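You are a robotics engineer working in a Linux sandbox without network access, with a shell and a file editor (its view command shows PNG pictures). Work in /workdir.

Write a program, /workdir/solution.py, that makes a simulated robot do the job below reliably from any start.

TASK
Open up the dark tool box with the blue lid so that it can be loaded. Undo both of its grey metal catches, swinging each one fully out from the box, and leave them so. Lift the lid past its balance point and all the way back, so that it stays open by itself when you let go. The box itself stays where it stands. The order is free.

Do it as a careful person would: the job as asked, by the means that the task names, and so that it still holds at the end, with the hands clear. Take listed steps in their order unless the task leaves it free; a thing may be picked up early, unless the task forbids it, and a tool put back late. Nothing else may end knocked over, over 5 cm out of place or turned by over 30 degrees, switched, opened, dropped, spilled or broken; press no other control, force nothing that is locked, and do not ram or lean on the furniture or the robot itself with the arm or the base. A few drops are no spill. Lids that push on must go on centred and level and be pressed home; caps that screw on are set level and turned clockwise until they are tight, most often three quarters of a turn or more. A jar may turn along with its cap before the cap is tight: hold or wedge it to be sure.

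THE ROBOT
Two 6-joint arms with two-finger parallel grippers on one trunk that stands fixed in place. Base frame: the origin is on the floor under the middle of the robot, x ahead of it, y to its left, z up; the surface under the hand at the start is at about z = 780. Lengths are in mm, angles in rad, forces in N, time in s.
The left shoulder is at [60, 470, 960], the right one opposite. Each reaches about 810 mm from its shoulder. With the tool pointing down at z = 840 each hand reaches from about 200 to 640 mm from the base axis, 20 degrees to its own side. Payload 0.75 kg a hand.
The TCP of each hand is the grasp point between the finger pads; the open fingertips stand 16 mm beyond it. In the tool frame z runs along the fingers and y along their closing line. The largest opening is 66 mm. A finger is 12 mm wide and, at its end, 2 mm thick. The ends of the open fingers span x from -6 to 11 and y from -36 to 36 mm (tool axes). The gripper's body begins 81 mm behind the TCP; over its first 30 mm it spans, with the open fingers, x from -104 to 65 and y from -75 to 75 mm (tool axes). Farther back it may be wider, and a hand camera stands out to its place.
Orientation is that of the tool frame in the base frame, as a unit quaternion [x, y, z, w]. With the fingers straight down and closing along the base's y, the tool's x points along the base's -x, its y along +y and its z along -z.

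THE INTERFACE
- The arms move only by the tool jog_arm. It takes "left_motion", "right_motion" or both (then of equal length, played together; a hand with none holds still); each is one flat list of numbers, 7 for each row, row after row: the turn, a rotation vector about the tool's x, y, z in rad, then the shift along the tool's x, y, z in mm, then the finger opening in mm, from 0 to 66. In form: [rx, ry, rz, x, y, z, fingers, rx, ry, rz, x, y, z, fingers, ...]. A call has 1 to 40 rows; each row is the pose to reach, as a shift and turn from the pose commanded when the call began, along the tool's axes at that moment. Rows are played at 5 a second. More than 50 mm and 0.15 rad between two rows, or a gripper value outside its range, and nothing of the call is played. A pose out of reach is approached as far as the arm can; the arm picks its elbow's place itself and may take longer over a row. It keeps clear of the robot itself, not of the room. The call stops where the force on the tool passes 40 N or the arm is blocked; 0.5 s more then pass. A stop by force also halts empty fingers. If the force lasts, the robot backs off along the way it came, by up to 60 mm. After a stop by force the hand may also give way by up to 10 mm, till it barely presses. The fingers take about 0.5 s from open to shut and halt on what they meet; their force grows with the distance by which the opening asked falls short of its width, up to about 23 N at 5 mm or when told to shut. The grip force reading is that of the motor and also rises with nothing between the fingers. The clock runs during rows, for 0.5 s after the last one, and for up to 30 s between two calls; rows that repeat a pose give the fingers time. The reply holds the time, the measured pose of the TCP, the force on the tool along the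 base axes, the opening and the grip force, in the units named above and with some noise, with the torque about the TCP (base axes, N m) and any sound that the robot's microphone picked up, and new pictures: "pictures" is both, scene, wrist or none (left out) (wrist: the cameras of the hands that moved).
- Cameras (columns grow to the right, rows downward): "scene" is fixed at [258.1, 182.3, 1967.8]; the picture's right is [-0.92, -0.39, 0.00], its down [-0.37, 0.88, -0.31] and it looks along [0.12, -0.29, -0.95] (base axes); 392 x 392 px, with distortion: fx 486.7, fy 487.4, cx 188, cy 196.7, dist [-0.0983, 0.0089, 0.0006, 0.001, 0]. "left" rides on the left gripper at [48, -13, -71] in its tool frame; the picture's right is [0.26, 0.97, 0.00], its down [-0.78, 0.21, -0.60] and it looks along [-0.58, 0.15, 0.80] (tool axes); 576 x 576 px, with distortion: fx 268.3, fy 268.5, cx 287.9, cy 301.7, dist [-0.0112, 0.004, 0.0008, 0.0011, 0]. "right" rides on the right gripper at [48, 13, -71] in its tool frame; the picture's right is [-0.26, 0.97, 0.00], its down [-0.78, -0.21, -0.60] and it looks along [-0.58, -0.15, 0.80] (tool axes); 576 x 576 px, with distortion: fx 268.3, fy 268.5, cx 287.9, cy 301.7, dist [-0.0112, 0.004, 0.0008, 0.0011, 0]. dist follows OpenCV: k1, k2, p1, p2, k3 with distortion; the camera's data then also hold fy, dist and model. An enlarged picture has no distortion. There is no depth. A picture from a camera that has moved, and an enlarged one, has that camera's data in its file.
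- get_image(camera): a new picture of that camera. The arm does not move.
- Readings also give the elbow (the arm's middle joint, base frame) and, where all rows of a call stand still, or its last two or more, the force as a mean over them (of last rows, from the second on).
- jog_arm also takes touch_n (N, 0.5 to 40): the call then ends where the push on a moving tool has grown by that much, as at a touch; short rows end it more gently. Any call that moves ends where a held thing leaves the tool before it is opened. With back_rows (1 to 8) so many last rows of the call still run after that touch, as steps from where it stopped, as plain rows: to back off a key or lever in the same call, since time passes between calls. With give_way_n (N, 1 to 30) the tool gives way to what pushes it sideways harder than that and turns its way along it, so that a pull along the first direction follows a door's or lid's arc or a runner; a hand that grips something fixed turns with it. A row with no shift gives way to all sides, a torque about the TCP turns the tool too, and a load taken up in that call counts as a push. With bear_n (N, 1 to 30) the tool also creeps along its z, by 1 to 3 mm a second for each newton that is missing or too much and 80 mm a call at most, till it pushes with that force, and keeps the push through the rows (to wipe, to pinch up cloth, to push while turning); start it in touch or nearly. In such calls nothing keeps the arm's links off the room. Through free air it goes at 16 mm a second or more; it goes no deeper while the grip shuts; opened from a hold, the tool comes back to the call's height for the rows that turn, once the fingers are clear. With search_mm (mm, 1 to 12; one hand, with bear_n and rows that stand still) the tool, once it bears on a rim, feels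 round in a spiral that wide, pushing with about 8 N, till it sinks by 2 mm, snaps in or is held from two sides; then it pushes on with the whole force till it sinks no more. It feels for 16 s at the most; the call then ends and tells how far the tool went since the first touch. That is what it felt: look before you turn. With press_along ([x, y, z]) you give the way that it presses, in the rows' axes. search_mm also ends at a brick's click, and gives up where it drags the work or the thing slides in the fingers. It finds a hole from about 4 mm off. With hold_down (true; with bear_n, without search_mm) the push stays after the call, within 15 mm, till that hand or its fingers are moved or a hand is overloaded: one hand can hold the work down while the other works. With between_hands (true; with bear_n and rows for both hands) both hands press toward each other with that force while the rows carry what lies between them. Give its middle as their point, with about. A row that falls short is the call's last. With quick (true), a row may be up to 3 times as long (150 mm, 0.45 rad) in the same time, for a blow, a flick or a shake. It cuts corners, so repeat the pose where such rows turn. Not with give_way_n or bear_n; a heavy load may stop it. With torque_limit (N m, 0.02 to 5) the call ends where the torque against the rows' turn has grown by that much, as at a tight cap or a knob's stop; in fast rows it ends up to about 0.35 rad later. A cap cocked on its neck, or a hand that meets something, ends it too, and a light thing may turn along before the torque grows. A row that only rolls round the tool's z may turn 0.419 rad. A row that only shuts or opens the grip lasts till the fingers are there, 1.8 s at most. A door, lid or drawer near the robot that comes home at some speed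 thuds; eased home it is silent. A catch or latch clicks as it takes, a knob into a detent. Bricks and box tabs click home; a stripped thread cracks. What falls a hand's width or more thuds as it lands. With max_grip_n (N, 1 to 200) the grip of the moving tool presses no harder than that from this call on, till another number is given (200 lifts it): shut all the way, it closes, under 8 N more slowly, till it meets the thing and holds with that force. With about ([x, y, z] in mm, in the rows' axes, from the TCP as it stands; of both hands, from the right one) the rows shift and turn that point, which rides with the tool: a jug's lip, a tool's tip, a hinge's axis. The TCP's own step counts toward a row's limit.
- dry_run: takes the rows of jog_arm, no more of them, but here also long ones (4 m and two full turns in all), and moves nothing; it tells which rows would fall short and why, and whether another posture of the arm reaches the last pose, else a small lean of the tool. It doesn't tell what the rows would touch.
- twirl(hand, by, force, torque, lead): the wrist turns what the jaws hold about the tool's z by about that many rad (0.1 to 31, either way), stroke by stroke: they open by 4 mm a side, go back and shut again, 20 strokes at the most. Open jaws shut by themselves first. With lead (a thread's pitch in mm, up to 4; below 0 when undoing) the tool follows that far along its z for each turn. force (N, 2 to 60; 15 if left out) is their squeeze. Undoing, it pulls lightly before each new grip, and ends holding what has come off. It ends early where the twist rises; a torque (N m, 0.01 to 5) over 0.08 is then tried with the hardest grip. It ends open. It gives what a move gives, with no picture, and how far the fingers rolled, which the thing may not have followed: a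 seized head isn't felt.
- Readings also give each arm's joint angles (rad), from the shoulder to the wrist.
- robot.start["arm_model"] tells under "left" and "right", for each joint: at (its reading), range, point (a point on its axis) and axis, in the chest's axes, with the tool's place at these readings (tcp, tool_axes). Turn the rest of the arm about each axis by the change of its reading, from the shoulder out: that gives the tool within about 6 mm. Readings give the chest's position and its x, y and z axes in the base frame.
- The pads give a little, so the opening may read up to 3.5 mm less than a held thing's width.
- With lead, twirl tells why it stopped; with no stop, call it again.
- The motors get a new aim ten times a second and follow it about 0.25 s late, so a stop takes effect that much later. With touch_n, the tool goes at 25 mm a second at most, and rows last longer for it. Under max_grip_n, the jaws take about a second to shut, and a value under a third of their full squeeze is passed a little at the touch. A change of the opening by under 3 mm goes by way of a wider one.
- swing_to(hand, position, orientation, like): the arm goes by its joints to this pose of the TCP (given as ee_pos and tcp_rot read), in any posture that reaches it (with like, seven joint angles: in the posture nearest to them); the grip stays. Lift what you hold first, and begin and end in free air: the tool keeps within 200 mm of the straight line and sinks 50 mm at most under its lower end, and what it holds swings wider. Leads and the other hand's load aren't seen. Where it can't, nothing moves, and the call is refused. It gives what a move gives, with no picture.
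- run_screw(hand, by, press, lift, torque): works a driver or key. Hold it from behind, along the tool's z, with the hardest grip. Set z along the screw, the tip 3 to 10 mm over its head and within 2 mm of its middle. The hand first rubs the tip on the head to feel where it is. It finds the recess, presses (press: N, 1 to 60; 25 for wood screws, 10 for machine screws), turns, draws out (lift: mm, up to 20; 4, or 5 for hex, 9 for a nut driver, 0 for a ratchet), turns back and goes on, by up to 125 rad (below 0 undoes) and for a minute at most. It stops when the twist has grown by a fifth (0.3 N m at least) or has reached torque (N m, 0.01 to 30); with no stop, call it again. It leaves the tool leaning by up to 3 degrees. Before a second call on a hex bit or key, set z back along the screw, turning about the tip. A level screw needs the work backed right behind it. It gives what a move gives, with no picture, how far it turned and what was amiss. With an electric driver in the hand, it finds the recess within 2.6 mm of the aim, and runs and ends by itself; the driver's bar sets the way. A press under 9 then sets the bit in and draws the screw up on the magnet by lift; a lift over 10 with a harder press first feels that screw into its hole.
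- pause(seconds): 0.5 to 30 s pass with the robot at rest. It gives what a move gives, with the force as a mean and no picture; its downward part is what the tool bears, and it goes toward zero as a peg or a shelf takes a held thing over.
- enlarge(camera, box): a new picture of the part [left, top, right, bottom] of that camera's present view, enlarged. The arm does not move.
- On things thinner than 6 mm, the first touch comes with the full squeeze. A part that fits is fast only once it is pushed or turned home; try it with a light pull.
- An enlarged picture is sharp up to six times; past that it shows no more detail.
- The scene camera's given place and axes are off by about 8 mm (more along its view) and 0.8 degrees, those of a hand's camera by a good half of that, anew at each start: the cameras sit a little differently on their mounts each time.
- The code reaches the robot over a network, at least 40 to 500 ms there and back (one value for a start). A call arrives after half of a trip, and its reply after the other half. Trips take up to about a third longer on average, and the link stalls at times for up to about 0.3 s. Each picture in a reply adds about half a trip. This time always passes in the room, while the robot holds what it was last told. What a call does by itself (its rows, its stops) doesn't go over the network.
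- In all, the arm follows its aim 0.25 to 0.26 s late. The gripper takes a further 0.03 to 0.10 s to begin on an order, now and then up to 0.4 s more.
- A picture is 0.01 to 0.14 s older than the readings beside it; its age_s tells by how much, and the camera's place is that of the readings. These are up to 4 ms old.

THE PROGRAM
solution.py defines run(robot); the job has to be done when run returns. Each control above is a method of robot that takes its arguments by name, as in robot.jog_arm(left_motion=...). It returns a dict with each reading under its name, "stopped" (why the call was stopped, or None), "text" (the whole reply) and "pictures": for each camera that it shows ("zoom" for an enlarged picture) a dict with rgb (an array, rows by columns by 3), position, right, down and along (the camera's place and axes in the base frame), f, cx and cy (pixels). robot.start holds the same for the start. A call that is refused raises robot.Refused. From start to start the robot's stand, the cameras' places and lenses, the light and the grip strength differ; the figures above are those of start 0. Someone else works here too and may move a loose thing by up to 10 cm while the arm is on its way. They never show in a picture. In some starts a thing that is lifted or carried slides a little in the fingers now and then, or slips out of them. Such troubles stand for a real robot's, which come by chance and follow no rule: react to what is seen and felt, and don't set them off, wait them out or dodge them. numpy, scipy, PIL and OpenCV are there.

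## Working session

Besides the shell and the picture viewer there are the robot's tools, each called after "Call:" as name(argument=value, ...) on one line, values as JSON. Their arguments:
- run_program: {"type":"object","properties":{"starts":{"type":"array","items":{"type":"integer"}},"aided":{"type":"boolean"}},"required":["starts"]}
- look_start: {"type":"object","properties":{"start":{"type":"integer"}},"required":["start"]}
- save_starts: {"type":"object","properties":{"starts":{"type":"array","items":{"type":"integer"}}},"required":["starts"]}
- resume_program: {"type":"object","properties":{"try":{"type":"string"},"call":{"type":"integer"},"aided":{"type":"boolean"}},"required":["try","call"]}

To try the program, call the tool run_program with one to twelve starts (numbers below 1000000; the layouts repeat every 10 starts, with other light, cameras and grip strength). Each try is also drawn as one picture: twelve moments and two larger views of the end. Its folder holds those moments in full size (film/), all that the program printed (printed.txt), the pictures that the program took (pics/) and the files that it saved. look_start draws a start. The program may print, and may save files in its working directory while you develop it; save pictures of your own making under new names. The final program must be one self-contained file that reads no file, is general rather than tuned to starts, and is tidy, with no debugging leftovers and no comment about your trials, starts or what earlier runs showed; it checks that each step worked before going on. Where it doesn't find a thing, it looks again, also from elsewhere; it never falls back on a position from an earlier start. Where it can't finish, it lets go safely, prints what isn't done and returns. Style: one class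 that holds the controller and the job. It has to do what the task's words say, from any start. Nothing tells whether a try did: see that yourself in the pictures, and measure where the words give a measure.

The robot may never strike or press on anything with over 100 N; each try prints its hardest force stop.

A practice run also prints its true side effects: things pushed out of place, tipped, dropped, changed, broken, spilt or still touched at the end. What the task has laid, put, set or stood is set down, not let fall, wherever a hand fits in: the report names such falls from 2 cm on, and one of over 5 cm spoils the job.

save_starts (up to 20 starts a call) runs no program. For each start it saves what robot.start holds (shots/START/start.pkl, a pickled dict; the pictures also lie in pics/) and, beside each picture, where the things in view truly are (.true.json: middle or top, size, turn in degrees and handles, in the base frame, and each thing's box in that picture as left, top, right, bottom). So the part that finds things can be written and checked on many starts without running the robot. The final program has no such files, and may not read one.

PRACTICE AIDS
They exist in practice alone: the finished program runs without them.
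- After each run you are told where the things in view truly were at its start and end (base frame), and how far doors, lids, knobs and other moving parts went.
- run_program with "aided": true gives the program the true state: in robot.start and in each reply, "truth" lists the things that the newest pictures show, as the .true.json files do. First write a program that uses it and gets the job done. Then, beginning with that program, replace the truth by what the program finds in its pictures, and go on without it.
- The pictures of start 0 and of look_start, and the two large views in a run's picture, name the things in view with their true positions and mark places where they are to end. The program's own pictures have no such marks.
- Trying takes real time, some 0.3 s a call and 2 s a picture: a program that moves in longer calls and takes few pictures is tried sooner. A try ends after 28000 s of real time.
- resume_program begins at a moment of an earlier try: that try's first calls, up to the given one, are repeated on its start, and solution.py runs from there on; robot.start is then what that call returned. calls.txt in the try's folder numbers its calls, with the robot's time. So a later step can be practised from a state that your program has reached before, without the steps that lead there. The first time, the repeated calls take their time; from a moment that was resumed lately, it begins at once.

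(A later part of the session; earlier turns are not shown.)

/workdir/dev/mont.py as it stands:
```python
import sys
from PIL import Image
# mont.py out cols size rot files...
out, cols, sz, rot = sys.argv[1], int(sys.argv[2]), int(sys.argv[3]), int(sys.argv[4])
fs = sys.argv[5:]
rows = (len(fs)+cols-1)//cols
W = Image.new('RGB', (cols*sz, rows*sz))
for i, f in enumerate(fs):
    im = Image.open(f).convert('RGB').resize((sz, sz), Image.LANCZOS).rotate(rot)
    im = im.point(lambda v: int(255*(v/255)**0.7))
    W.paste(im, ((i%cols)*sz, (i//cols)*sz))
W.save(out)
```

Call:
run_program(starts=[0,1,2,3], aided=true)

```text
start 0: the program ran to its end; ended at 64 s after 32 calls; force stops 0; side effects: none; picture: runs/004_start0/film.png
truly, at the start (base frame, mm): left tool box catch middle [416.0, 12.0, 901.0], turned to 0.0 degrees (shut 0.0, open 90.0); right tool box catch middle [416.0, -212.0, 901.0], turned to 0.0 degrees (shut 0.0, open 90.0); tool box lid middle [528.0, -100.0, 947.0], turned to -0.0 degrees (shut 0.0, open 105.0); socket switch middle [274.0, 695.0, 834.0], turned to 10.0 degrees (shut -10.0, open 10.0); fine grinding disc middle [498.0, 470.0, 789.0], turned 120.0 degrees; grinder plug middle [275.0, 780.0, 842.0], turned 90.0 degrees; small bolt middle [481.0, 299.0, 784.0], turned 170.0 degrees
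truly, at the end (base frame, mm): left tool box catch middle [416.0, 12.0, 901.0], turned to 0.0 degrees (shut 0.0, open 90.0); right tool box catch middle [416.0, -212.0, 901.0], turned to 0.0 degrees (shut 0.0, open 90.0); tool box lid middle [528.0, -100.0, 947.0], turned to -0.0 degrees (shut 0.0, open 105.0); tube offcut middle [510.0, -570.0, 792.0], turned 110.0 degrees; spigot tube middle [540.0, -485.0, 790.0], turned -173.0 degrees; small bolt middle [481.0, 299.0, 784.0], turned 170.0 degrees; small bolt middle [514.0, 327.0, 784.0], turned 110.0 degrees
truly, parts that move: left tool box catch turns from 0 (shut) to 90 (open) degrees: 0 at the start, 0 to 0 on the way, 0 at the end; right tool box catch turns from 0 (shut) to 90 (open) degrees: 0 at the start, 0 to 0 on the way, 0 at the end; tool box lid turns from 0 (shut) to 105 (open) degrees: -0 at the start, -0 to -0 on the way, -0 at the end; socket switch turns from -10 (shut) to 10 (open) degrees: 10 at the start, 10 to 10 on the way, 10 at the end
.5, 21.7, -9.7] w 65.6 gf 0.1 stop None [('left tool box ', 0.0, [419.0, 12.0]), ('right tool box', 0.0, [419.0, -212.0]), ('tool box lid', -0.0, [636.0, -100.0])]
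box t 45.8 left [302.2  12.9 937.2] err [  2.2   0.9 -12.8] [1.63 0.04 0.32] F [5.0, -15.5, 1.4] w 65.6 gf 0.0 stop None [('left tool box ', 0.0, [419.0, 12.0]), ('right tool box', 0.0, [419.0, -212.0]), ('tool box lid', -0.0, [636.0, -100.0])]
box t 47.7 left [358.7  13.  925.7] err [-1.3  1.  -4.3] [ 0.81 -0.18 -0.16] F [-6.2, 19.0, 0.3] w 65.6 gf 0.2 stop None [('left tool box ', 0.0, [419.0, 12.0]), ('right tool box', 0.0, [419.0, -212.0]), ('tool box lid', -0.0, [636.0, -100.0])]
box t 48.9 left [379.3  15.1 915.3] err [-0.7  3.1 -4.7] [ 0.95 -0.18  0.39] F [-7.2, 17.6, 1.4] w 65.6 gf 0.1 stop None [('left tool box ', 0.0, [419.0, 12.0]), ('right tool box', 0.0, [419.0, -212.0]), ('tool box lid', -0.0, [636.0, -100.0])]
box t 50.6 left [378.2  13.4 934.4] err [-1.8  1.4 -5.6] [ 0.92 -0.27 -0.35] F [-10.1, 20.4, -3.6] w 65.6 gf 0.0 stop None [('left tool box ', 0.0, [419.0, 12.0]), ('right tool box', 0.0, [419.0, -212.0]), ('tool box lid', -0.0, [636.0, -100.0])]
box t 52.8 left [373.2  10.4 920.7] err [ 3.2 -1.6  0.7] [ 0.14 -0.26  0.21] F [2.8, -4.1, 4.4] w 65.6 gf 0.2 stop None [('left tool box ', 0.0, [419.0, 12.0]), ('right tool box', 0.0, [419.0, -212.0]), ('tool box lid', -0.0, [636.0, -100.0])]
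box t 54.7 left [359.7 -65.9 916.4] err [-0.3  4.1 -3.6] [ 1.11 -0.31  0.07] F [-7.8, 19.7, 0.5] w 65.6 gf 0.1 stop None [('left tool box ', 0.0, [419.0, 12.0]), ('right tool box', 0.0, [419.0, -212.0]), ('tool box lid', -0.0, [636.0, -100.0])]
box t 56.7 left [360.5  60.7 916. ] err [  0.5   0.7 -14. ] [1.91 0.01 0.09] F [7.5, -15.9, -3.4] w 65.6 gf 0.0 stop None [('left tool box ', 0.0, [419.0, 12.0]), ('right tool box', 0.0, [419.0, -212.0]), ('tool box lid', -0.0, [636.0, -100.0])]
box t 58.3 left [361.5 139.2 921.3] err [ 1.5 -0.8 -8.7] [ 1.34  0.14 -0.12] F [8.6, -12.3, -5.5] w 65.6 gf 0.2 stop None [('left tool box ', 0.0, [419.0, 12.0]), ('right tool box', 0.0, [419.0, -212.0]), ('tool box lid', -0.0, [636.0, -100.0])]
box t 60.4 left [ 340.6  162.7 1036.7] err [ 0.6  2.7 -3.3] [ 0.42 -0.47  0.02] F [-9.3, 12.1, -8.4] w 65.6 gf 0.1 stop None [('left tool box ', 0.0, [419.0, 12.0]), ('right tool box', 0.0, [419.0, -212.0]), ('tool box lid', -0.0, [636.0, -100.0])]
 t 63.7 left [ 300.2  468.1 1153.6] err [ 0.2 -1.9 -4.4] [ 0.11  0.57 -0.11] F [-4.3, -0.2, -11.2] w 65.6 gf 0.1 stop None

start 1: the program ran to its end; ended at 57 s after 32 calls; force stops 0; side effects: none; picture: runs/004_start1/film.png
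truly, at the start (base frame, mm): left tool box catch middle [466.0, 12.0, 901.0], turned to 0.0 degrees (shut 0.0, open 90.0); right tool box catch middle [466.0, -212.0, 901.0], turned to 0.0 degrees (shut 0.0, open 90.0); tool box lid middle [578.0, -100.0, 947.0], turned to -0.0 degrees (shut 0.0, open 105.0); socket switch middle [324.0, 695.0, 834.0], turned to 10.0 degrees (shut -10.0, open 10.0); grinder plug middle [325.0, 780.0, 842.0], turned 90.0 degrees; fine grinding disc middle [548.0, 470.0, 789.0], turned 120.0 degrees
truly, at the end (base frame, mm): left tool box catch middle [466.0, 12.0, 901.0], turned to 0.0 degrees (shut 0.0, open 90.0); right tool box catch middle [466.0, -212.0, 901.0], turned to 0.0 degrees (shut 0.0, open 90.0); tool box lid middle [578.0, -100.0, 947.0], turned to -0.0 degrees (shut 0.0, open 105.0); fine grinding disc middle [548.0, 470.0, 789.0], turned 120.0 degrees
truly, parts that move: left tool box catch turns from 0 (shut) to 90 (open) degrees: 0 at the start, 0 to 0 on the way, 0 at the end; right tool box catch turns from 0 (shut) to 90 (open) degrees: 0 at the start, 0 to 0 on the way, 0 at the end; tool box lid turns from 0 (shut) to 105 (open) degrees: -0 at the start, -0 to -0 on the way, -0 at the end; socket switch turns from -10 (shut) to 10 (open) degrees: 10 at the start, 10 to 10 on the way, 10 at the end
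 -8.8] w 65.9 gf 0.1 stop None [('left tool box ', 0.0, [469.0, 12.0]), ('right tool box', 0.0, [469.0, -212.0]), ('tool box lid', -0.0, [686.0, -100.0])]
box t 41.2 left [350.5  13.4 929.7] err [  0.5   1.4 -20.3] [2.28 0.54 0.01] F [7.6, -17.7, -1.2] w 65.9 gf 0.0 stop None [('left tool box ', 0.0, [469.0, 12.0]), ('right tool box', 0.0, [469.0, -212.0]), ('tool box lid', -0.0, [686.0, -100.0])]
box t 42.8 left [407.4  13.5 925.2] err [-2.6  1.5 -4.8] [ 0.85  0.08 -0.27] F [-9.6, 18.0, 0.0] w 65.9 gf 0.2 stop None [('left tool box ', 0.0, [469.0, 12.0]), ('right tool box', 0.0, [469.0, -212.0]), ('tool box lid', -0.0, [686.0, -100.0])]
box t 43.8 left [429.4  15.1 914.6] err [-0.6  3.1 -5.4] [1.04 0.08 0.18] F [-9.7, 17.3, 1.5] w 65.9 gf 0.1 stop None [('left tool box ', 0.0, [469.0, 12.0]), ('right tool box', 0.0, [469.0, -212.0]), ('tool box lid', -0.0, [686.0, -100.0])]
box t 45.3 left [429.1  13.4 935.8] err [-0.9  1.4 -4.2] [ 0.64 -0.02 -0.18] F [-12.3, 20.8, -3.6] w 65.9 gf 0.0 stop None [('left tool box ', 0.0, [469.0, 12.0]), ('right tool box', 0.0, [469.0, -212.0]), ('tool box lid', -0.0, [686.0, -100.0])]
box t 47.3 left [421.4  13.  909. ] err [  1.4   1.  -11. ] [ 0.98  0.67 -0.1 ] F [6.9, -10.7, -1.3] w 65.9 gf 0.1 stop None [('left tool box ', 0.0, [469.0, 12.0]), ('right tool box', 0.0, [469.0, -212.0]), ('tool box lid', -0.0, [686.0, -100.0])]
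box t 48.9 left [409.  -67.  913.6] err [-1.   3.  -6.4] [ 0.84 -0.37  0.09] F [-8.3, 17.0, 1.3] w 65.9 gf 0.1 stop None [('left tool box ', 0.0, [469.0, 12.0]), ('right tool box', 0.0, [469.0, -212.0]), ('tool box lid', -0.0, [686.0, -100.0])]
box t 50.8 left [408.9  62.1 912.5] err [ -1.1   2.1 -17.5] [ 1.84  0.65 -0.16] F [8.8, -15.3, -4.5] w 65.9 gf 0.1 stop None [('left tool box ', 0.0, [469.0, 12.0]), ('right tool box', 0.0, [469.0, -212.0]), ('tool box lid', -0.0, [686.0, -100.0])]
box t 52.2 left [410.1 140.4 916.9] err [  0.1   0.4 -13.1] [ 1.22  0.78 -0.01] F [11.3, -10.7, -4.4] w 65.9 gf 0.1 stop None [('left tool box ', 0.0, [469.0, 12.0]), ('right tool box', 0.0, [469.0, -212.0]), ('tool box lid', -0.0, [686.0, -100.0])]
box t 54.0 left [ 387.3  162.1 1038.4] err [-2.7  2.1 -1.6] [ 0.39  0.04 -0.03] F [-10.1, 12.0, -6.3] w 65.9 gf 0.0 stop None [('left tool box ', 0.0, [469.0, 12.0]), ('right tool box', 0.0, [469.0, -212.0]), ('tool box lid', -0.0, [686.0, -100.0])]
 t 57.1 left [ 302.2  468.4 1152.3] err [ 2.2 -1.6 -5.7] [ 0.    1.03 -0.34] F [0.9, -1.2, -8.2] w 65.9 gf 0.0 stop None

start 2: the program ran to its end; ended at 58 s after 32 calls; force stops 0; side effects: none; picture: runs/004_start2/film.png
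truly, at the start (base frame, mm): left tool box catch middle [466.0, 62.0, 901.0], turned to 0.0 degrees (shut 0.0, open 90.0); right tool box catch middle [466.0, -162.0, 901.0], turned to 0.0 degrees (shut 0.0, open 90.0); tool box lid middle [578.0, -50.0, 947.0], turned to -0.0 degrees (shut 0.0, open 105.0); socket switch middle [324.0, 745.0, 834.0], turned to 10.0 degrees (shut -10.0, open 10.0); vice jaw middle [248.0, -760.0, 850.0], slid to -0.0 (shut 0.0, open 80.0)
truly, at the end (base frame, mm): left tool box catch middle [466.0, 62.0, 901.0], turned to 0.0 degrees (shut 0.0, open 90.0); right tool box catch middle [466.0, -162.0, 901.0], turned to 0.0 degrees (shut 0.0, open 90.0); tool box lid middle [578.0, -50.0, 947.0], turned to -0.0 degrees (shut 0.0, open 105.0); vice jaw middle [248.0, -760.0, 850.0], slid to -0.0 (shut 0.0, open 80.0); fine grinding disc middle [548.0, 520.0, 789.0], turned 120.0 degrees; small bolt middle [531.0, 349.0, 784.0], turned 170.0 degrees; tube offcut middle [560.0, -520.0, 792.0], turned 110.0 degrees
truly, parts that move: left tool box catch turns from 0 (shut) to 90 (open) degrees: 0 at the start, 0 to 0 on the way, 0 at the end; right tool box catch turns from 0 (shut) to 90 (open) degrees: 0 at the start, 0 to 0 on the way, 0 at the end; tool box lid turns from 0 (shut) to 105 (open) degrees: -0 at the start, -0 to -0 on the way, -0 at the end; socket switch turns from -10 (shut) to 10 (open) degrees: 10 at the start, 10 to 10 on the way, 10 at the end; vice jaw slides from 0 (shut) to 80 (open) mm: -0 at the start, -0 to -0 on the way, -0 at the end
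 0.28] F [-8.9, 15.8, -6.9] w 65.9 gf 0.1 stop None [('left tool box ', 0.0, [469.0, 62.0]), ('right tool box', 0.0, [469.0, -162.0]), ('tool box lid', -0.0, [686.0, -50.0])]
box t 41.7 left [352.2  64.9 937. ] err [  2.2   2.9 -13. ] [2.12 0.7  0.21] F [6.2, -13.5, -0.7] w 65.9 gf 0.0 stop None [('left tool box ', 0.0, [469.0, 62.0]), ('right tool box', 0.0, [469.0, -162.0]), ('tool box lid', -0.0, [686.0, -50.0])]
box t 43.4 left [408.6  65.3 925.5] err [-1.4  3.3 -4.5] [ 0.75 -0.03 -0.31] F [-6.5, 14.0, 0.1] w 65.9 gf 0.2 stop None [('left tool box ', 0.0, [469.0, 62.0]), ('right tool box', 0.0, [469.0, -162.0]), ('tool box lid', -0.0, [686.0, -50.0])]
box t 44.4 left [427.3  67.2 915.8] err [-2.7  5.2 -4.2] [0.7  0.08 0.41] F [-7.5, 12.2, 2.1] w 65.9 gf 0.1 stop None [('left tool box ', 0.0, [469.0, 62.0]), ('right tool box', 0.0, [469.0, -162.0]), ('tool box lid', -0.0, [686.0, -50.0])]
box t 45.9 left [428.1  63.  936.8] err [-1.9  1.  -3.2] [ 0.42 -0.13 -0.24] F [-10.6, 15.4, -1.5] w 65.9 gf 0.0 stop None [('left tool box ', 0.0, [469.0, 62.0]), ('right tool box', 0.0, [469.0, -162.0]), ('tool box lid', -0.0, [686.0, -50.0])]
box t 48.0 left [421.6  62.5 920.7] err [1.6 0.5 0.7] [-0.11  0.1   0.2 ] F [-0.1, 0.7, 4.7] w 65.9 gf 0.1 stop None [('left tool box ', 0.0, [469.0, 62.0]), ('right tool box', 0.0, [469.0, -162.0]), ('tool box lid', -0.0, [686.0, -50.0])]
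box t 49.7 left [408.6 -15.6 915.1] err [-1.4  4.4 -4.9] [ 0.79 -0.09  0.04] F [-7.4, 13.6, 1.5] w 65.9 gf 0.0 stop None [('left tool box ', 0.0, [469.0, 62.0]), ('right tool box', 0.0, [469.0, -162.0]), ('tool box lid', -0.0, [686.0, -50.0])]
box t 51.5 left [408.7 110.6 913.2] err [ -1.3   0.6 -16.8] [ 1.53  0.64 -0.01] F [9.0, -12.6, -3.0] w 65.9 gf 0.1 stop None [('left tool box ', 0.0, [469.0, 62.0]), ('right tool box', 0.0, [469.0, -162.0]), ('tool box lid', -0.0, [686.0, -50.0])]
box t 53.1 left [408.2 189.6 918.9] err [ -1.8  -0.4 -11.1] [ 1.02  0.64 -0.01] F [10.0, -9.1, -5.2] w 65.9 gf 0.0 stop None [('left tool box ', 0.0, [469.0, 62.0]), ('right tool box', 0.0, [469.0, -162.0]), ('tool box lid', -0.0, [686.0, -50.0])]
box t 55.0 left [ 389.7  212.5 1033.5] err [-0.3  2.5 -6.5] [ 0.6  -0.05 -0.  ] F [-6.1, 4.7, -5.5] w 65.9 gf 0.1 stop None [('left tool box ', 0.0, [469.0, 62.0]), ('right tool box', 0.0, [469.0, -162.0]), ('tool box lid', -0.0, [686.0, -50.0])]
 t 57.8 left [ 303.6  469.3 1152.2] err [ 3.6 -0.7 -5.8] [-0.34  1.15 -0.23] F [1.4, -0.5, -6.7] w 65.9 gf 0.0 stop None

start 3: the program ran to its end; ended at 58 s after 32 calls; force stops 0; side effects: none; picture: runs/004_start3/film.png
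truly, at the start (base frame, mm): left tool box catch middle [416.0, 12.0, 901.0], turned to 0.0 degrees (shut 0.0, open 90.0); right tool box catch middle [416.0, -212.0, 901.0], turned to 0.0 degrees (shut 0.0, open 90.0); tool box lid middle [528.0, -100.0, 947.0], turned to -0.0 degrees (shut 0.0, open 105.0); socket switch middle [274.0, 695.0, 834.0], turned to 10.0 degrees (shut -10.0, open 10.0); fine grinding disc middle [498.0, 470.0, 789.0], turned 120.0 degrees; tube offcut middle [510.0, -570.0, 792.0], turned 110.0 degrees; grinder plug middle [275.0, 780.0, 842.0], turned 90.0 degrees; spigot tube middle [540.0, -485.0, 790.0], turned -173.0 degrees; small bolt middle [481.0, 299.0, 784.0], turned 170.0 degrees
truly, at the end (base frame, mm): left tool box catch middle [416.0, 12.0, 901.0], turned to 0.0 degrees (shut 0.0, open 90.0); right tool box catch middle [416.0, -212.0, 901.0], turned to 0.0 degrees (shut 0.0, open 90.0); tool box lid middle [528.0, -100.0, 947.0], turned to -0.0 degrees (shut 0.0, open 105.0); tube offcut middle [510.0, -570.0, 792.0], turned 110.0 degrees; spigot tube middle [540.0, -485.0, 790.0], turned -173.0 degrees; small bolt middle [481.0, 299.0, 784.0], turned 170.0 degrees
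truly, parts that move: left tool box catch turns from 0 (shut) to 90 (open) degrees: 0 at the start, 0 to 0 on the way, 0 at the end; right tool box catch turns from 0 (shut) to 90 (open) degrees: 0 at the start, 0 to 0 on the way, 0 at the end; tool box lid turns from 0 (shut) to 105 (open) degrees: -0 at the start, -0 to -0 on the way, -0 at the end; socket switch turns from -10 (shut) to 10 (open) degrees: 10 at the start, 10 to 10 on the way, 10 at the end
, 18.3, -7.2] w 65.9 gf 0.0 stop None [('left tool box ', 0.0, [419.0, 12.0]), ('right tool box', 0.0, [419.0, -212.0]), ('tool box lid', -0.0, [636.0, -100.0])]
box t 41.7 left [300.7  11.7 938.2] err [  0.7  -0.3 -11.8] [ 1.51 -0.06  0.29] F [3.0, -11.5, 2.3] w 65.9 gf 0.1 stop None [('left tool box ', 0.0, [419.0, 12.0]), ('right tool box', 0.0, [419.0, -212.0]), ('tool box lid', -0.0, [636.0, -100.0])]
box t 43.4 left [359.4  13.3 926.9] err [-0.6  1.3 -3.1] [ 0.92 -0.03 -0.12] F [-6.1, 18.7, -0.6] w 65.9 gf 0.0 stop None [('left tool box ', 0.0, [419.0, 12.0]), ('right tool box', 0.0, [419.0, -212.0]), ('tool box lid', -0.0, [636.0, -100.0])]
box t 44.5 left [379.1  13.4 916.1] err [-0.9  1.4 -3.9] [ 0.85 -0.03  0.35] F [-7.9, 17.1, 1.8] w 65.9 gf 0.2 stop None [('left tool box ', 0.0, [419.0, 12.0]), ('right tool box', 0.0, [419.0, -212.0]), ('tool box lid', -0.0, [636.0, -100.0])]
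box t 45.9 left [379.4  13.1 933.4] err [-0.6  1.1 -6.6] [ 1.14 -0.13 -0.29] F [-8.8, 17.4, -3.4] w 65.9 gf 0.1 stop None [('left tool box ', 0.0, [419.0, 12.0]), ('right tool box', 0.0, [419.0, -212.0]), ('tool box lid', -0.0, [636.0, -100.0])]
box t 48.0 left [372.3  12.5 920.4] err [2.3 0.5 0.4] [ 0.   -0.16  0.  ] F [1.2, -2.4, 6.9] w 65.9 gf 0.1 stop None [('left tool box ', 0.0, [419.0, 12.0]), ('right tool box', 0.0, [419.0, -212.0]), ('tool box lid', -0.0, [636.0, -100.0])]
box t 49.8 left [358.1 -67.2 913.4] err [-1.9  2.8 -6.6] [ 1.07 -0.3   0.18] F [-7.7, 17.0, 1.2] w 65.9 gf 0.0 stop None [('left tool box ', 0.0, [419.0, 12.0]), ('right tool box', 0.0, [419.0, -212.0]), ('tool box lid', -0.0, [636.0, -100.0])]
box t 51.8 left [360.   60.8 912.4] err [  0.    0.8 -17.6] [1.93 0.38 0.05] F [6.1, -11.4, -7.0] w 65.9 gf 0.0 stop None [('left tool box ', 0.0, [419.0, 12.0]), ('right tool box', 0.0, [419.0, -212.0]), ('tool box lid', -0.0, [636.0, -100.0])]
box t 53.3 left [357.6 141.5 917.2] err [ -2.4   1.5 -12.8] [ 1.76  0.7  -0.47] F [10.5, -11.5, -3.8] w 65.9 gf 0.0 stop None [('left tool box ', 0.0, [419.0, 12.0]), ('right tool box', 0.0, [419.0, -212.0]), ('tool box lid', -0.0, [636.0, -100.0])]
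box t 55.1 left [ 337.7  161.8 1035.8] err [-2.3  1.8 -4.2] [ 0.8   0.11 -0.1 ] F [-6.3, 8.4, -6.1] w 65.9 gf 0.0 stop None [('left tool box ', 0.0, [419.0, 12.0]), ('right tool box', 0.0, [419.0, -212.0]), ('tool box lid', -0.0, [636.0, -100.0])]
 t 58.2 left [ 302.6  470.  1154.4] err [ 2.6  0.  -3.6] [-0.11  0.92 -0.46] F [-1.3, -0.6, -8.8] w 65.9 gf 0.1 stop None
```

```bash
cd /workdir/dev; cat > kin.py <<'EOF'
import numpy as np, pickle
from scipy.spatial.transform import Rotation as Rot
np.set_printoptions(precision=2, suppress=True, linewidth=220)
class Kin:
    def __init__(s, start, h):
        m = start['arm_model'][h]
        s.idx = [i for i, a in enumerate(m['axis']) if np.linalg.norm(a) > .5]
        C = np.array(start['chest axes']).T; c = np.array(start['chest position'])
        s.at = np.array(m['at'])[s.idx]
        ax = np.array(m['axis'])[s.idx] @ C.T; s.axis = ax/np.linalg.norm(ax, axis=1)[:, None]
        s.point = np.array(m['point'])[s.idx] @ C.T + c
        s.range = np.array(m['range'])[s.idx]
        s.tcp = C @ m['tcp'] + c; s.R = Rot.from_matrix(C @ np.array(m['tool_axes']).T).as_matrix()
    def fk(s, q, jac=False):
        R = np.eye(3); t = np.zeros(3); A = []; P = []
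        for a, p, d in zip(s.axis, s.point, q - s.at):
            A.append(R@a); P.append(R@p+t)
            Ri = Rot.from_rotvec(a*d).as_matrix()
            t = R@(p - Ri@p) + t; R = R@Ri
        p = R@s.tcp+t; Rt = R@s.R
        if not jac: return p, Rt
        A = np.array(A); P = np.array(P)
        return p, Rt, np.vstack([np.cross(A, p-P).T, A.T])
    def ik(s, p, R, q):
        q = q.copy()
        for _ in range(60):
            p0, R0, J = s.fk(q, True)
            e = np.r_[p-p0, 200*Rot.from_matrix(R@R0.T).as_rotvec()]
            if np.linalg.norm(e) < 1e-3: break
            J = J.copy(); J[3:] *= 200
            dq = np.linalg.solve(J.T@J + 4*np.eye(6), J.T@e)
            q += dq*min(1, .3/np.abs(dq).max())
            q = np.clip(q, s.range[:, 0], s.range[:, 1])
        return q, np.linalg.norm(e)
EOF
cat > a1.py <<'EOF'
from kin import *
import sys
for run in sys.argv[1:]:
    L = pickle.load(open(f'../runs/{run}/log.pkl', 'rb')); st = L[0][1]
    for h in ('right', 'left'):
        K = Kin(st, h); prev = np.array(st[h+'_joint angles'])[K.idx]; pc = prev
        for tag, r in L[1:]:
            if 'cmd' not in r: continue
            q = np.array(r[h+'_joint angles'])[K.idx]
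            qc, e = K.ik(*r['cmd'][h], q)
            if np.abs(qc-pc).max() < .01: continue
            p, R, J = K.fk(q, True)
            tau = J.T@np.r_[np.array(r[h+'_ft_force'])/1000, r[h+'_wrist_torque']]
            print(h[0], tag, 'fk-read', (p-r[h+'_ee_pos']).round(1), 'move', np.degrees(qc-pc).round(0), 'q-qc', np.degrees(q-qc), 'tau', tau)
            pc = qc
EOF
python3 a1.py 004_start0 004_start1; cd ..; python3 dev/mont.py m.png 4 480 0 $(for s in 0 1; do ls runs/004_start$s/pics/*.png | grep -v 000_ | sed -n '1,4p;15,18p'; done)
```

```text
r  fk-read [-0.   0.1 -0. ] move [-16. -37.  69. -34. -93. -11.] q-qc [-0.08  0.47 -0.04  0.79  0.26 -0.22] tau [ 0.18  0.06 -3.47 -0.28 -1.5   0.08]
r box fk-read [-0.1 -0.2 -0.1] move [ 21.  24. -18.  20.  38.   5.] q-qc [-0.16 -0.53  0.52 -0.06 -0.32  0.08] tau [-0.65  1.5   4.75  0.08  2.11 -0.1 ]
r box fk-read [ 0.2  0.2 -0. ] move [  6.   1.  22. -26. -27.  29.] q-qc [-0.25 -0.49 -0.28  0.2   0.03 -0.25] tau [-0.47 -1.82 -1.84 -0.41  0.14  0.07]
r box fk-read [-0.2 -0.2 -0.3] move [ -2.  12.  -4. -23.   3.  31.] q-qc [ 0.11 -0.85  0.57  0.3  -0.28 -0.36] tau [-0.8  -0.03  3.24  0.92  1.19  0.07]
r box fk-read [ 0.5 -0.4 -0.4] move [-3.  3. -2. -2. -3.  0.] q-qc [-0.1  -0.81  0.56  0.26 -0.04 -0.44] tau [-1.04 -0.26  3.15  0.79  1.77  0.04]
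r box fk-read [0.2 0.2 0.8] move [ -6.  -2. -10.  32.   5. -34.] q-qc [ 0.27  0.7   0.23 -0.13  0.1   0.47] tau [ 0.12  2.41  2.74  0.54  0.38 -0.02]
r box fk-read [ 0.1 -0.1  0.1] move [ 13.   5.  17. -57.   4.  63.] q-qc [-0.15 -0.35 -0.65  0.58 -0.2  -0.28] tau [-0.23 -2.13 -2.54 -0.83  0.28  0.04]
r box fk-read [0.3 0.1 0.4] move [ -1.   1.  -9.  10. -19. -25.] q-qc [ 0.1  -0.42  0.42 -0.67  0.16  0.77] tau [-0.96  0.34  3.72  0.69  1.3  -0.06]
r box fk-read [-0.   0.2 -0.1] move [ -29.  -20.   15.  100.  -17. -134.] q-qc [ 0.02  1.03  0.18  2.63 -0.37 -2.6 ] tau [ 0.52  1.09 -2.86  0.1  -1.49 -0.07]
r box fk-read [ 0.3 -0.3  0.1] move [-26.  -2.   2.  33.  23. -62.] q-qc [ 0.22  0.79  0.11  1.25 -0.12 -0.64] tau [-0.    0.53 -0.59  0.03 -0.67 -0.09]
r box fk-read [ 0.  -0.1 -0.4] move [ 11.  -6. -25. -47.  35.  59.] q-qc [-0.28  0.07  0.58  0.62 -0.01 -0.47] tau [-0.2   1.5   3.47 -0.31  1.05  0.01]
r  fk-read [-0.1 -0.1 -0.1] move [-17.  -0. -24.  -7.  37.  30.] q-qc [-0.51 -0.92  1.39  1.09 -0.77 -0.64] tau [ 0.31  0.64  3.6   0.25  1.36 -0.06]
l  fk-read [0.1 0.2 0.1] move [ 33. -17.  36. -34. -79.  38.] q-qc [-0.07  0.33 -0.27 -0.02  0.57  0.03] tau [-0.04 -1.11 -3.98 -0.42 -1.39  0.05]
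l box fk-read [ 0.2  0.1 -0.4] move [ 36.  59. -63.  18.  51.  17.] q-qc [-0.13  0.06  0.9  -0.8  -0.2  -0.1 ] tau [-1.78  2.81  6.89  0.23  4.43  0.03]
l box fk-read [-0.1 -0.4  0.3] move [  5.  -2.  25. -20. -26.  21.] q-qc [-0.08  1.71 -0.38 -0.41  0.39  0.19] tau [ 1.15 -0.79 -4.65 -0.65 -2.65  0.11]
l box fk-read [-0.2 -0.3 -0.2] move [ -2.  10.  -8. -13.   6.  18.] q-qc [ 0.23  0.4   0.29 -0.36  0.17  0.05] tau [-2.56  0.24  4.77  1.09  3.27  0.05]
l box fk-read [-0.1 -0.3  0.4] move [-2.  2. -2. -0. -2. -1.] q-qc [ 0.14  0.35  0.35 -0.45  0.56  0.43] tau [-2.7   0.28  4.69  1.    3.87  0.12]
l box fk-read [ 0.5  0.3 -0.4] move [ -4.   0. -10.  21.   7. -19.] q-qc [ 0.25  0.33  0.69 -0.71 -0.06  0.27] tau [-1.73  2.2   6.34  0.79  4.1   0.03]
l box fk-read [-0.2 -0.2  0.5] move [  9.   1.  17. -40.  -5.  37.] q-qc [-0.23  0.46 -0.99  0.06  0.23 -0.59] tau [ 0.29 -2.66 -2.69 -1.02 -0.82  0.05]
l box fk-read [ 0.   0.2 -0.7] move [ -1.   4. -13.  15. -14. -28.] q-qc [ 0.08  0.01  0.8  -0.61  0.52  0.06] tau [-1.99  0.8   5.1   0.98  3.7  -0.01]
l box fk-read [ 0.3 -0.2  0.9] move [-14. -25.  35.  24. -24. -41.] q-qc [ 0.25  1.72 -0.26 -1.97  0.49  1.54] tau [ 1.53  1.35 -3.9  -0.22 -2.07 -0.05]
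l box fk-read [ 0.1 -0.3  0.5] move [-14. -11.  15.  54.  -7. -73.] q-qc [ 0.29  1.42 -0.51 -2.6  -0.17  2.01] tau [ 0.75  1.51 -3.3   0.16 -1.87 -0.05]
l box fk-read [-0.   0.2 -0.6] move [  4.  -1. -29. -25.  54.  34.] q-qc [-0.02 -0.17  0.92 -0.69 -0.59  0.03] tau [-0.52  1.94  5.92 -0.17  2.97 -0.01]
l  fk-read [-0.1  0.1 -0. ] move [-48. -21.  -2.   1.  38.  -4.] q-qc [ 0.52  0.1   0.81 -0.11 -0.36  0.46] tau [0.05 1.44 3.23 0.14 0.42 0.01]
r  fk-read [ 0.  -0.3  0. ] move [-16. -43.  77. -34. -95. -11.] q-qc [-0.29  0.7  -0.2   0.84 -0.09 -0.32] tau [ 0.85 -0.   -3.93 -0.17 -1.83  0.09]
r box fk-read [ 0.2  0.1 -0.1] move [ 14.  30. -24.  22.  37.  -3.] q-qc [-0.4  -0.66  0.29  0.09  0.07  0.03] tau [-0.97  1.14  5.03 -0.07  2.57 -0.01]
r box fk-read [-0.2 -0.2 -0.4] move [  5.   0.  23. -24. -30.  27.] q-qc [-0.2  -0.78 -0.32  0.51  0.67 -0.37] tau [-0.25 -2.24 -2.76 -0.36 -0.31  0.12]
r box fk-read [ 0.1 -0.1  0.3] move [ -1.  12.  -5. -26.   3.  35.] q-qc [ 0.   -0.82  0.57  0.55 -0.4  -0.43] tau [-1.5  -0.34  3.46  0.76  1.53  0.06]
r box fk-read [-0.1  0.5  0.2] move [-3.  3. -2. -2. -2. -0.] q-qc [ 0.18 -0.66  0.35  0.6   0.24 -0.1 ] tau [-0.73  0.02  3.82  0.95  1.91  0.11]
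r box fk-read [-0.2 -0.2 -0.4] move [ -5.  -1. -11.  34.   8. -35.] q-qc [ 0.06  0.08  0.57  0.2  -0.17 -0.2 ] tau [-0.08  1.79  3.67  0.53  1.22 -0.03]
r box fk-read [-0.4  0.1 -0.6] move [ 10.   2.  19. -64.  -0.  68.] q-qc [-0.11 -0.63 -0.4   0.47 -0.39 -0.44] tau [-0.21 -2.67 -2.48 -0.69  0.27  0.04]
r box fk-read [-0.3 -0.1 -0.6] move [  0.   1.  -9.  15. -18. -29.] q-qc [-0.02 -0.53  0.37 -0.23  0.22  0.29] tau [-0.96 -0.51  3.63  0.55  1.57 -0.06]
r box fk-read [-0.5  0.3 -0.2] move [ -27.  -16.   13.  109.  -10. -141.] q-qc [ 0.26  1.12 -0.19  1.31 -0.2  -0.9 ] tau [ 0.21  0.86 -3.64  0.2  -1.85 -0.05]
r box fk-read [-0.6  0.1 -0.1] move [-22.  -1.   1.  22.  21. -49.] q-qc [ 0.08  0.59  0.49  0.88 -0.27 -0.71] tau [-0.17  0.68 -1.04  0.09 -1.05 -0.07]
r box fk-read [-0.6  0.4 -0.6] move [  9.  -6. -24. -45.  33.  56.] q-qc [-0.65  0.56  0.99  0.81 -0.31 -0.8 ] tau [-0.37  2.34  3.02 -0.41  0.36 -0.04]
r  fk-read [-0.2  0.   0.2] move [-14.  -9. -16.  -8.  38.  33.] q-qc [-1.09  0.62  1.05  0.91 -0.66 -1.44] tau [ 0.25  1.79  1.85  0.23 -0.56 -0.09]
l  fk-read [ 0.1  0.2 -0.2] move [ 33. -17.  36. -34. -79.  37.] q-qc [-0.27  0.25 -0.52  0.9   0.86 -0.89] tau [-0.33 -0.88 -3.41 -0.42 -1.12  0.05]
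l box fk-read [-0.6 -0.4 -0.4] move [ 30.  64. -71.  19.  53.  10.] q-qc [ 0.19 -0.32  1.43 -0.6  -0.51  0.36] tau [-1.46  2.61  6.44  0.17  4.61  0.01]
l box fk-read [-0.4 -0.2  0.5] move [  4.  -4.  28. -19. -29.  20.] q-qc [ 0.07  2.15  0.07 -0.49  0.1   0.23] tau [ 1.49  0.33 -4.53 -0.44 -3.21  0.04]
l box fk-read [ 0.  -0.4 -0.2] move [ -2.  10.  -9. -14.   5.  19.] q-qc [ 0.25  0.16  0.7  -0.32 -0.05  0.07] tau [-1.67  0.5   4.8   1.22  3.3   0.06]
l box fk-read [-0.3  0.1 -0.4] move [-2.  2. -2.  0. -1. -1.] q-qc [ 0.05  0.3   0.58 -0.37  0.3   0.17] tau [-2.3   0.23  4.56  0.93  3.88  0.11]
l box fk-read [-0.4 -0.3 -0.2] move [ -4.   2. -13.  21.  10. -19.] q-qc [ 0.15  0.06  0.75 -0.38 -0.27  0.2 ] tau [-1.89  2.37  6.25  0.54  4.46 -0.02]
l box fk-read [0.1 0.3 0.4] move [  8.  -1.  21. -43. -10.  40.] q-qc [-0.27  1.08 -0.15  0.27 -0.24 -0.39] tau [ 0.98  0.02 -2.75 -0.83 -2.27  0.  ]
l box fk-read [-0.1  0.2 -0. ] move [ -1.   4. -14.  19. -13. -31.] q-qc [ 0.16  0.14  1.06 -1.21  0.05  0.91] tau [-1.72  0.23  4.    0.61  3.25 -0.02]
l box fk-read [-0.  -0.4  0.1] move [-15. -24.  34.  31. -22. -48.] q-qc [ 0.17  1.74  0.27 -1.37 -0.06  0.95] tau [ 1.67  1.9  -3.4  -0.04 -2.05 -0.05]
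l box fk-read [ 0.1 -0.5  0.8] move [-13.  -9.  14.  50.  -3. -69.] q-qc [ 0.2   1.58 -0.17 -1.16 -0.28  0.91] tau [-0.07  1.19 -3.72  0.19 -2.11 -0.05]
l box fk-read [-0.3  0.5 -0.1] move [  4.  -1. -30. -29.  52.  39.] q-qc [ 0.13 -0.52  0.97 -0.26 -0.09  0.07] tau [-0.83  1.29  5.17 -0.28  3.01  0.03]
l  fk-read [ 0.1 -0.1 -0.3] move [-43. -28.   6.  -1.  36.   2.] q-qc [ 0.41  0.74  0.59  0.   -0.26 -0.06] tau [ 0.24  1.82  1.88  0.3  -0.55  0.05]
```

View /workdir/m.png

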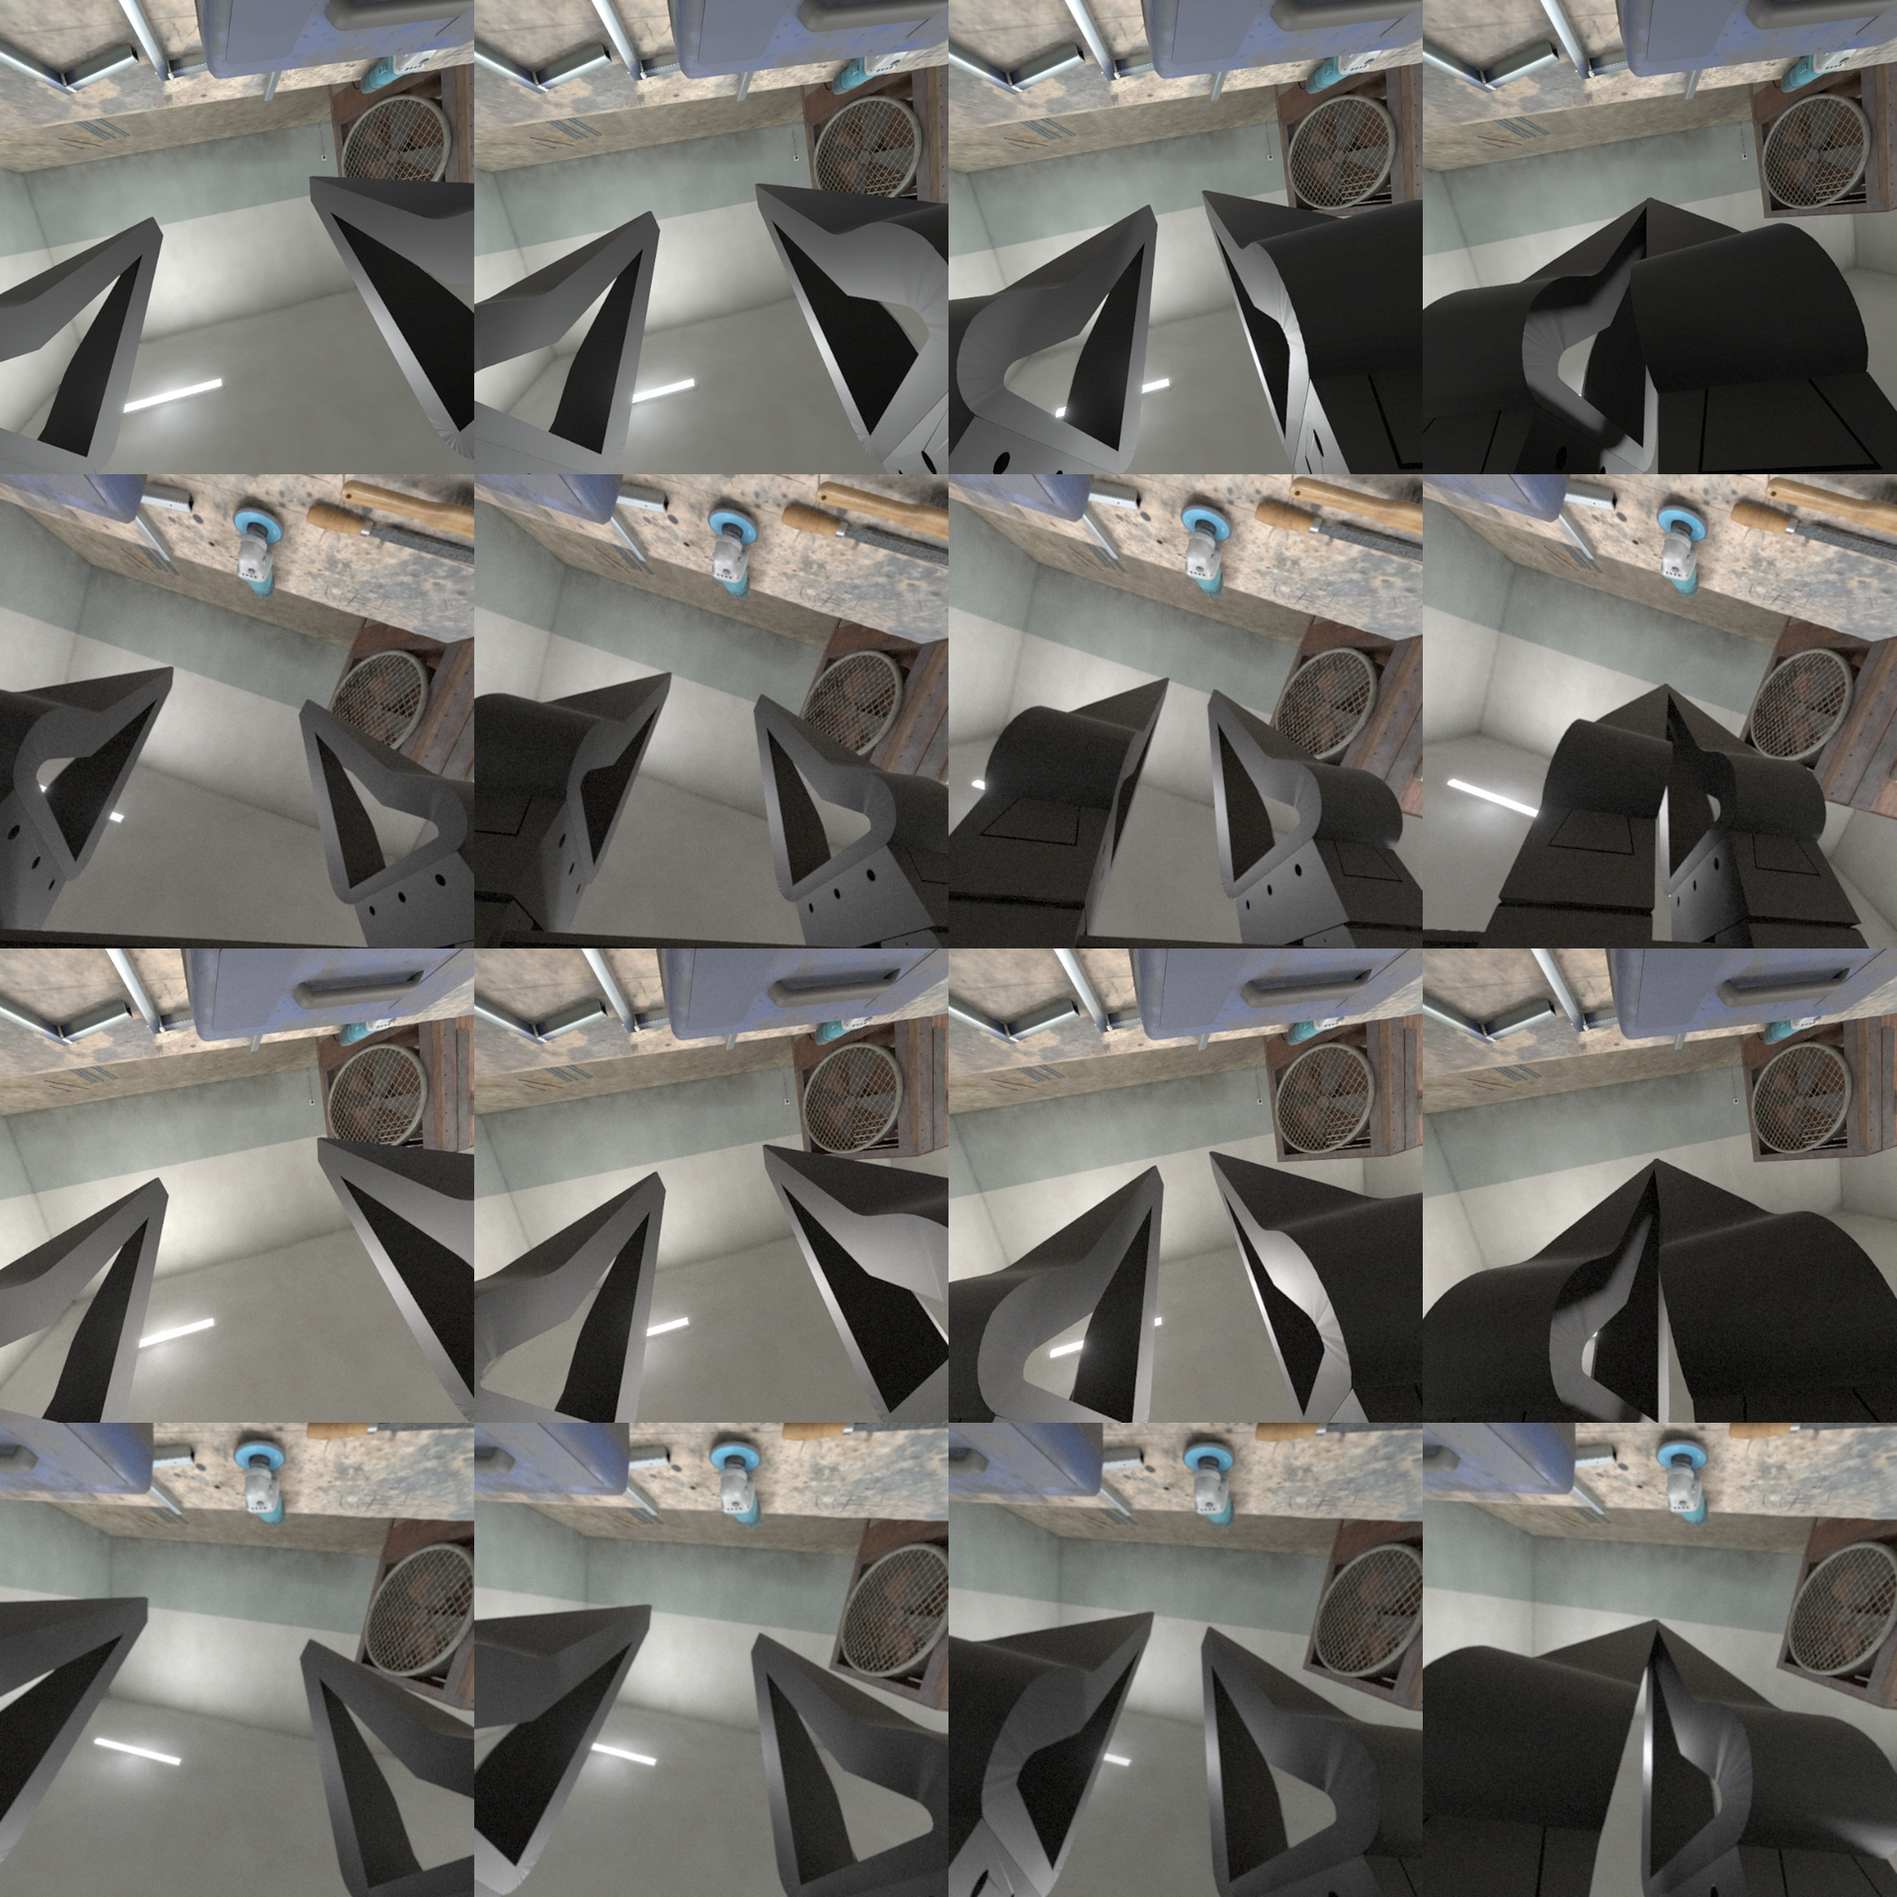

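```bash
cd /workdir; python3 dev/mont.py m.png 5 390 180 $(ls runs/004_start1/pics/*.png | grep -v 000_ | sed -n '5,14p;19,28p')
```

```text
(no output)
```

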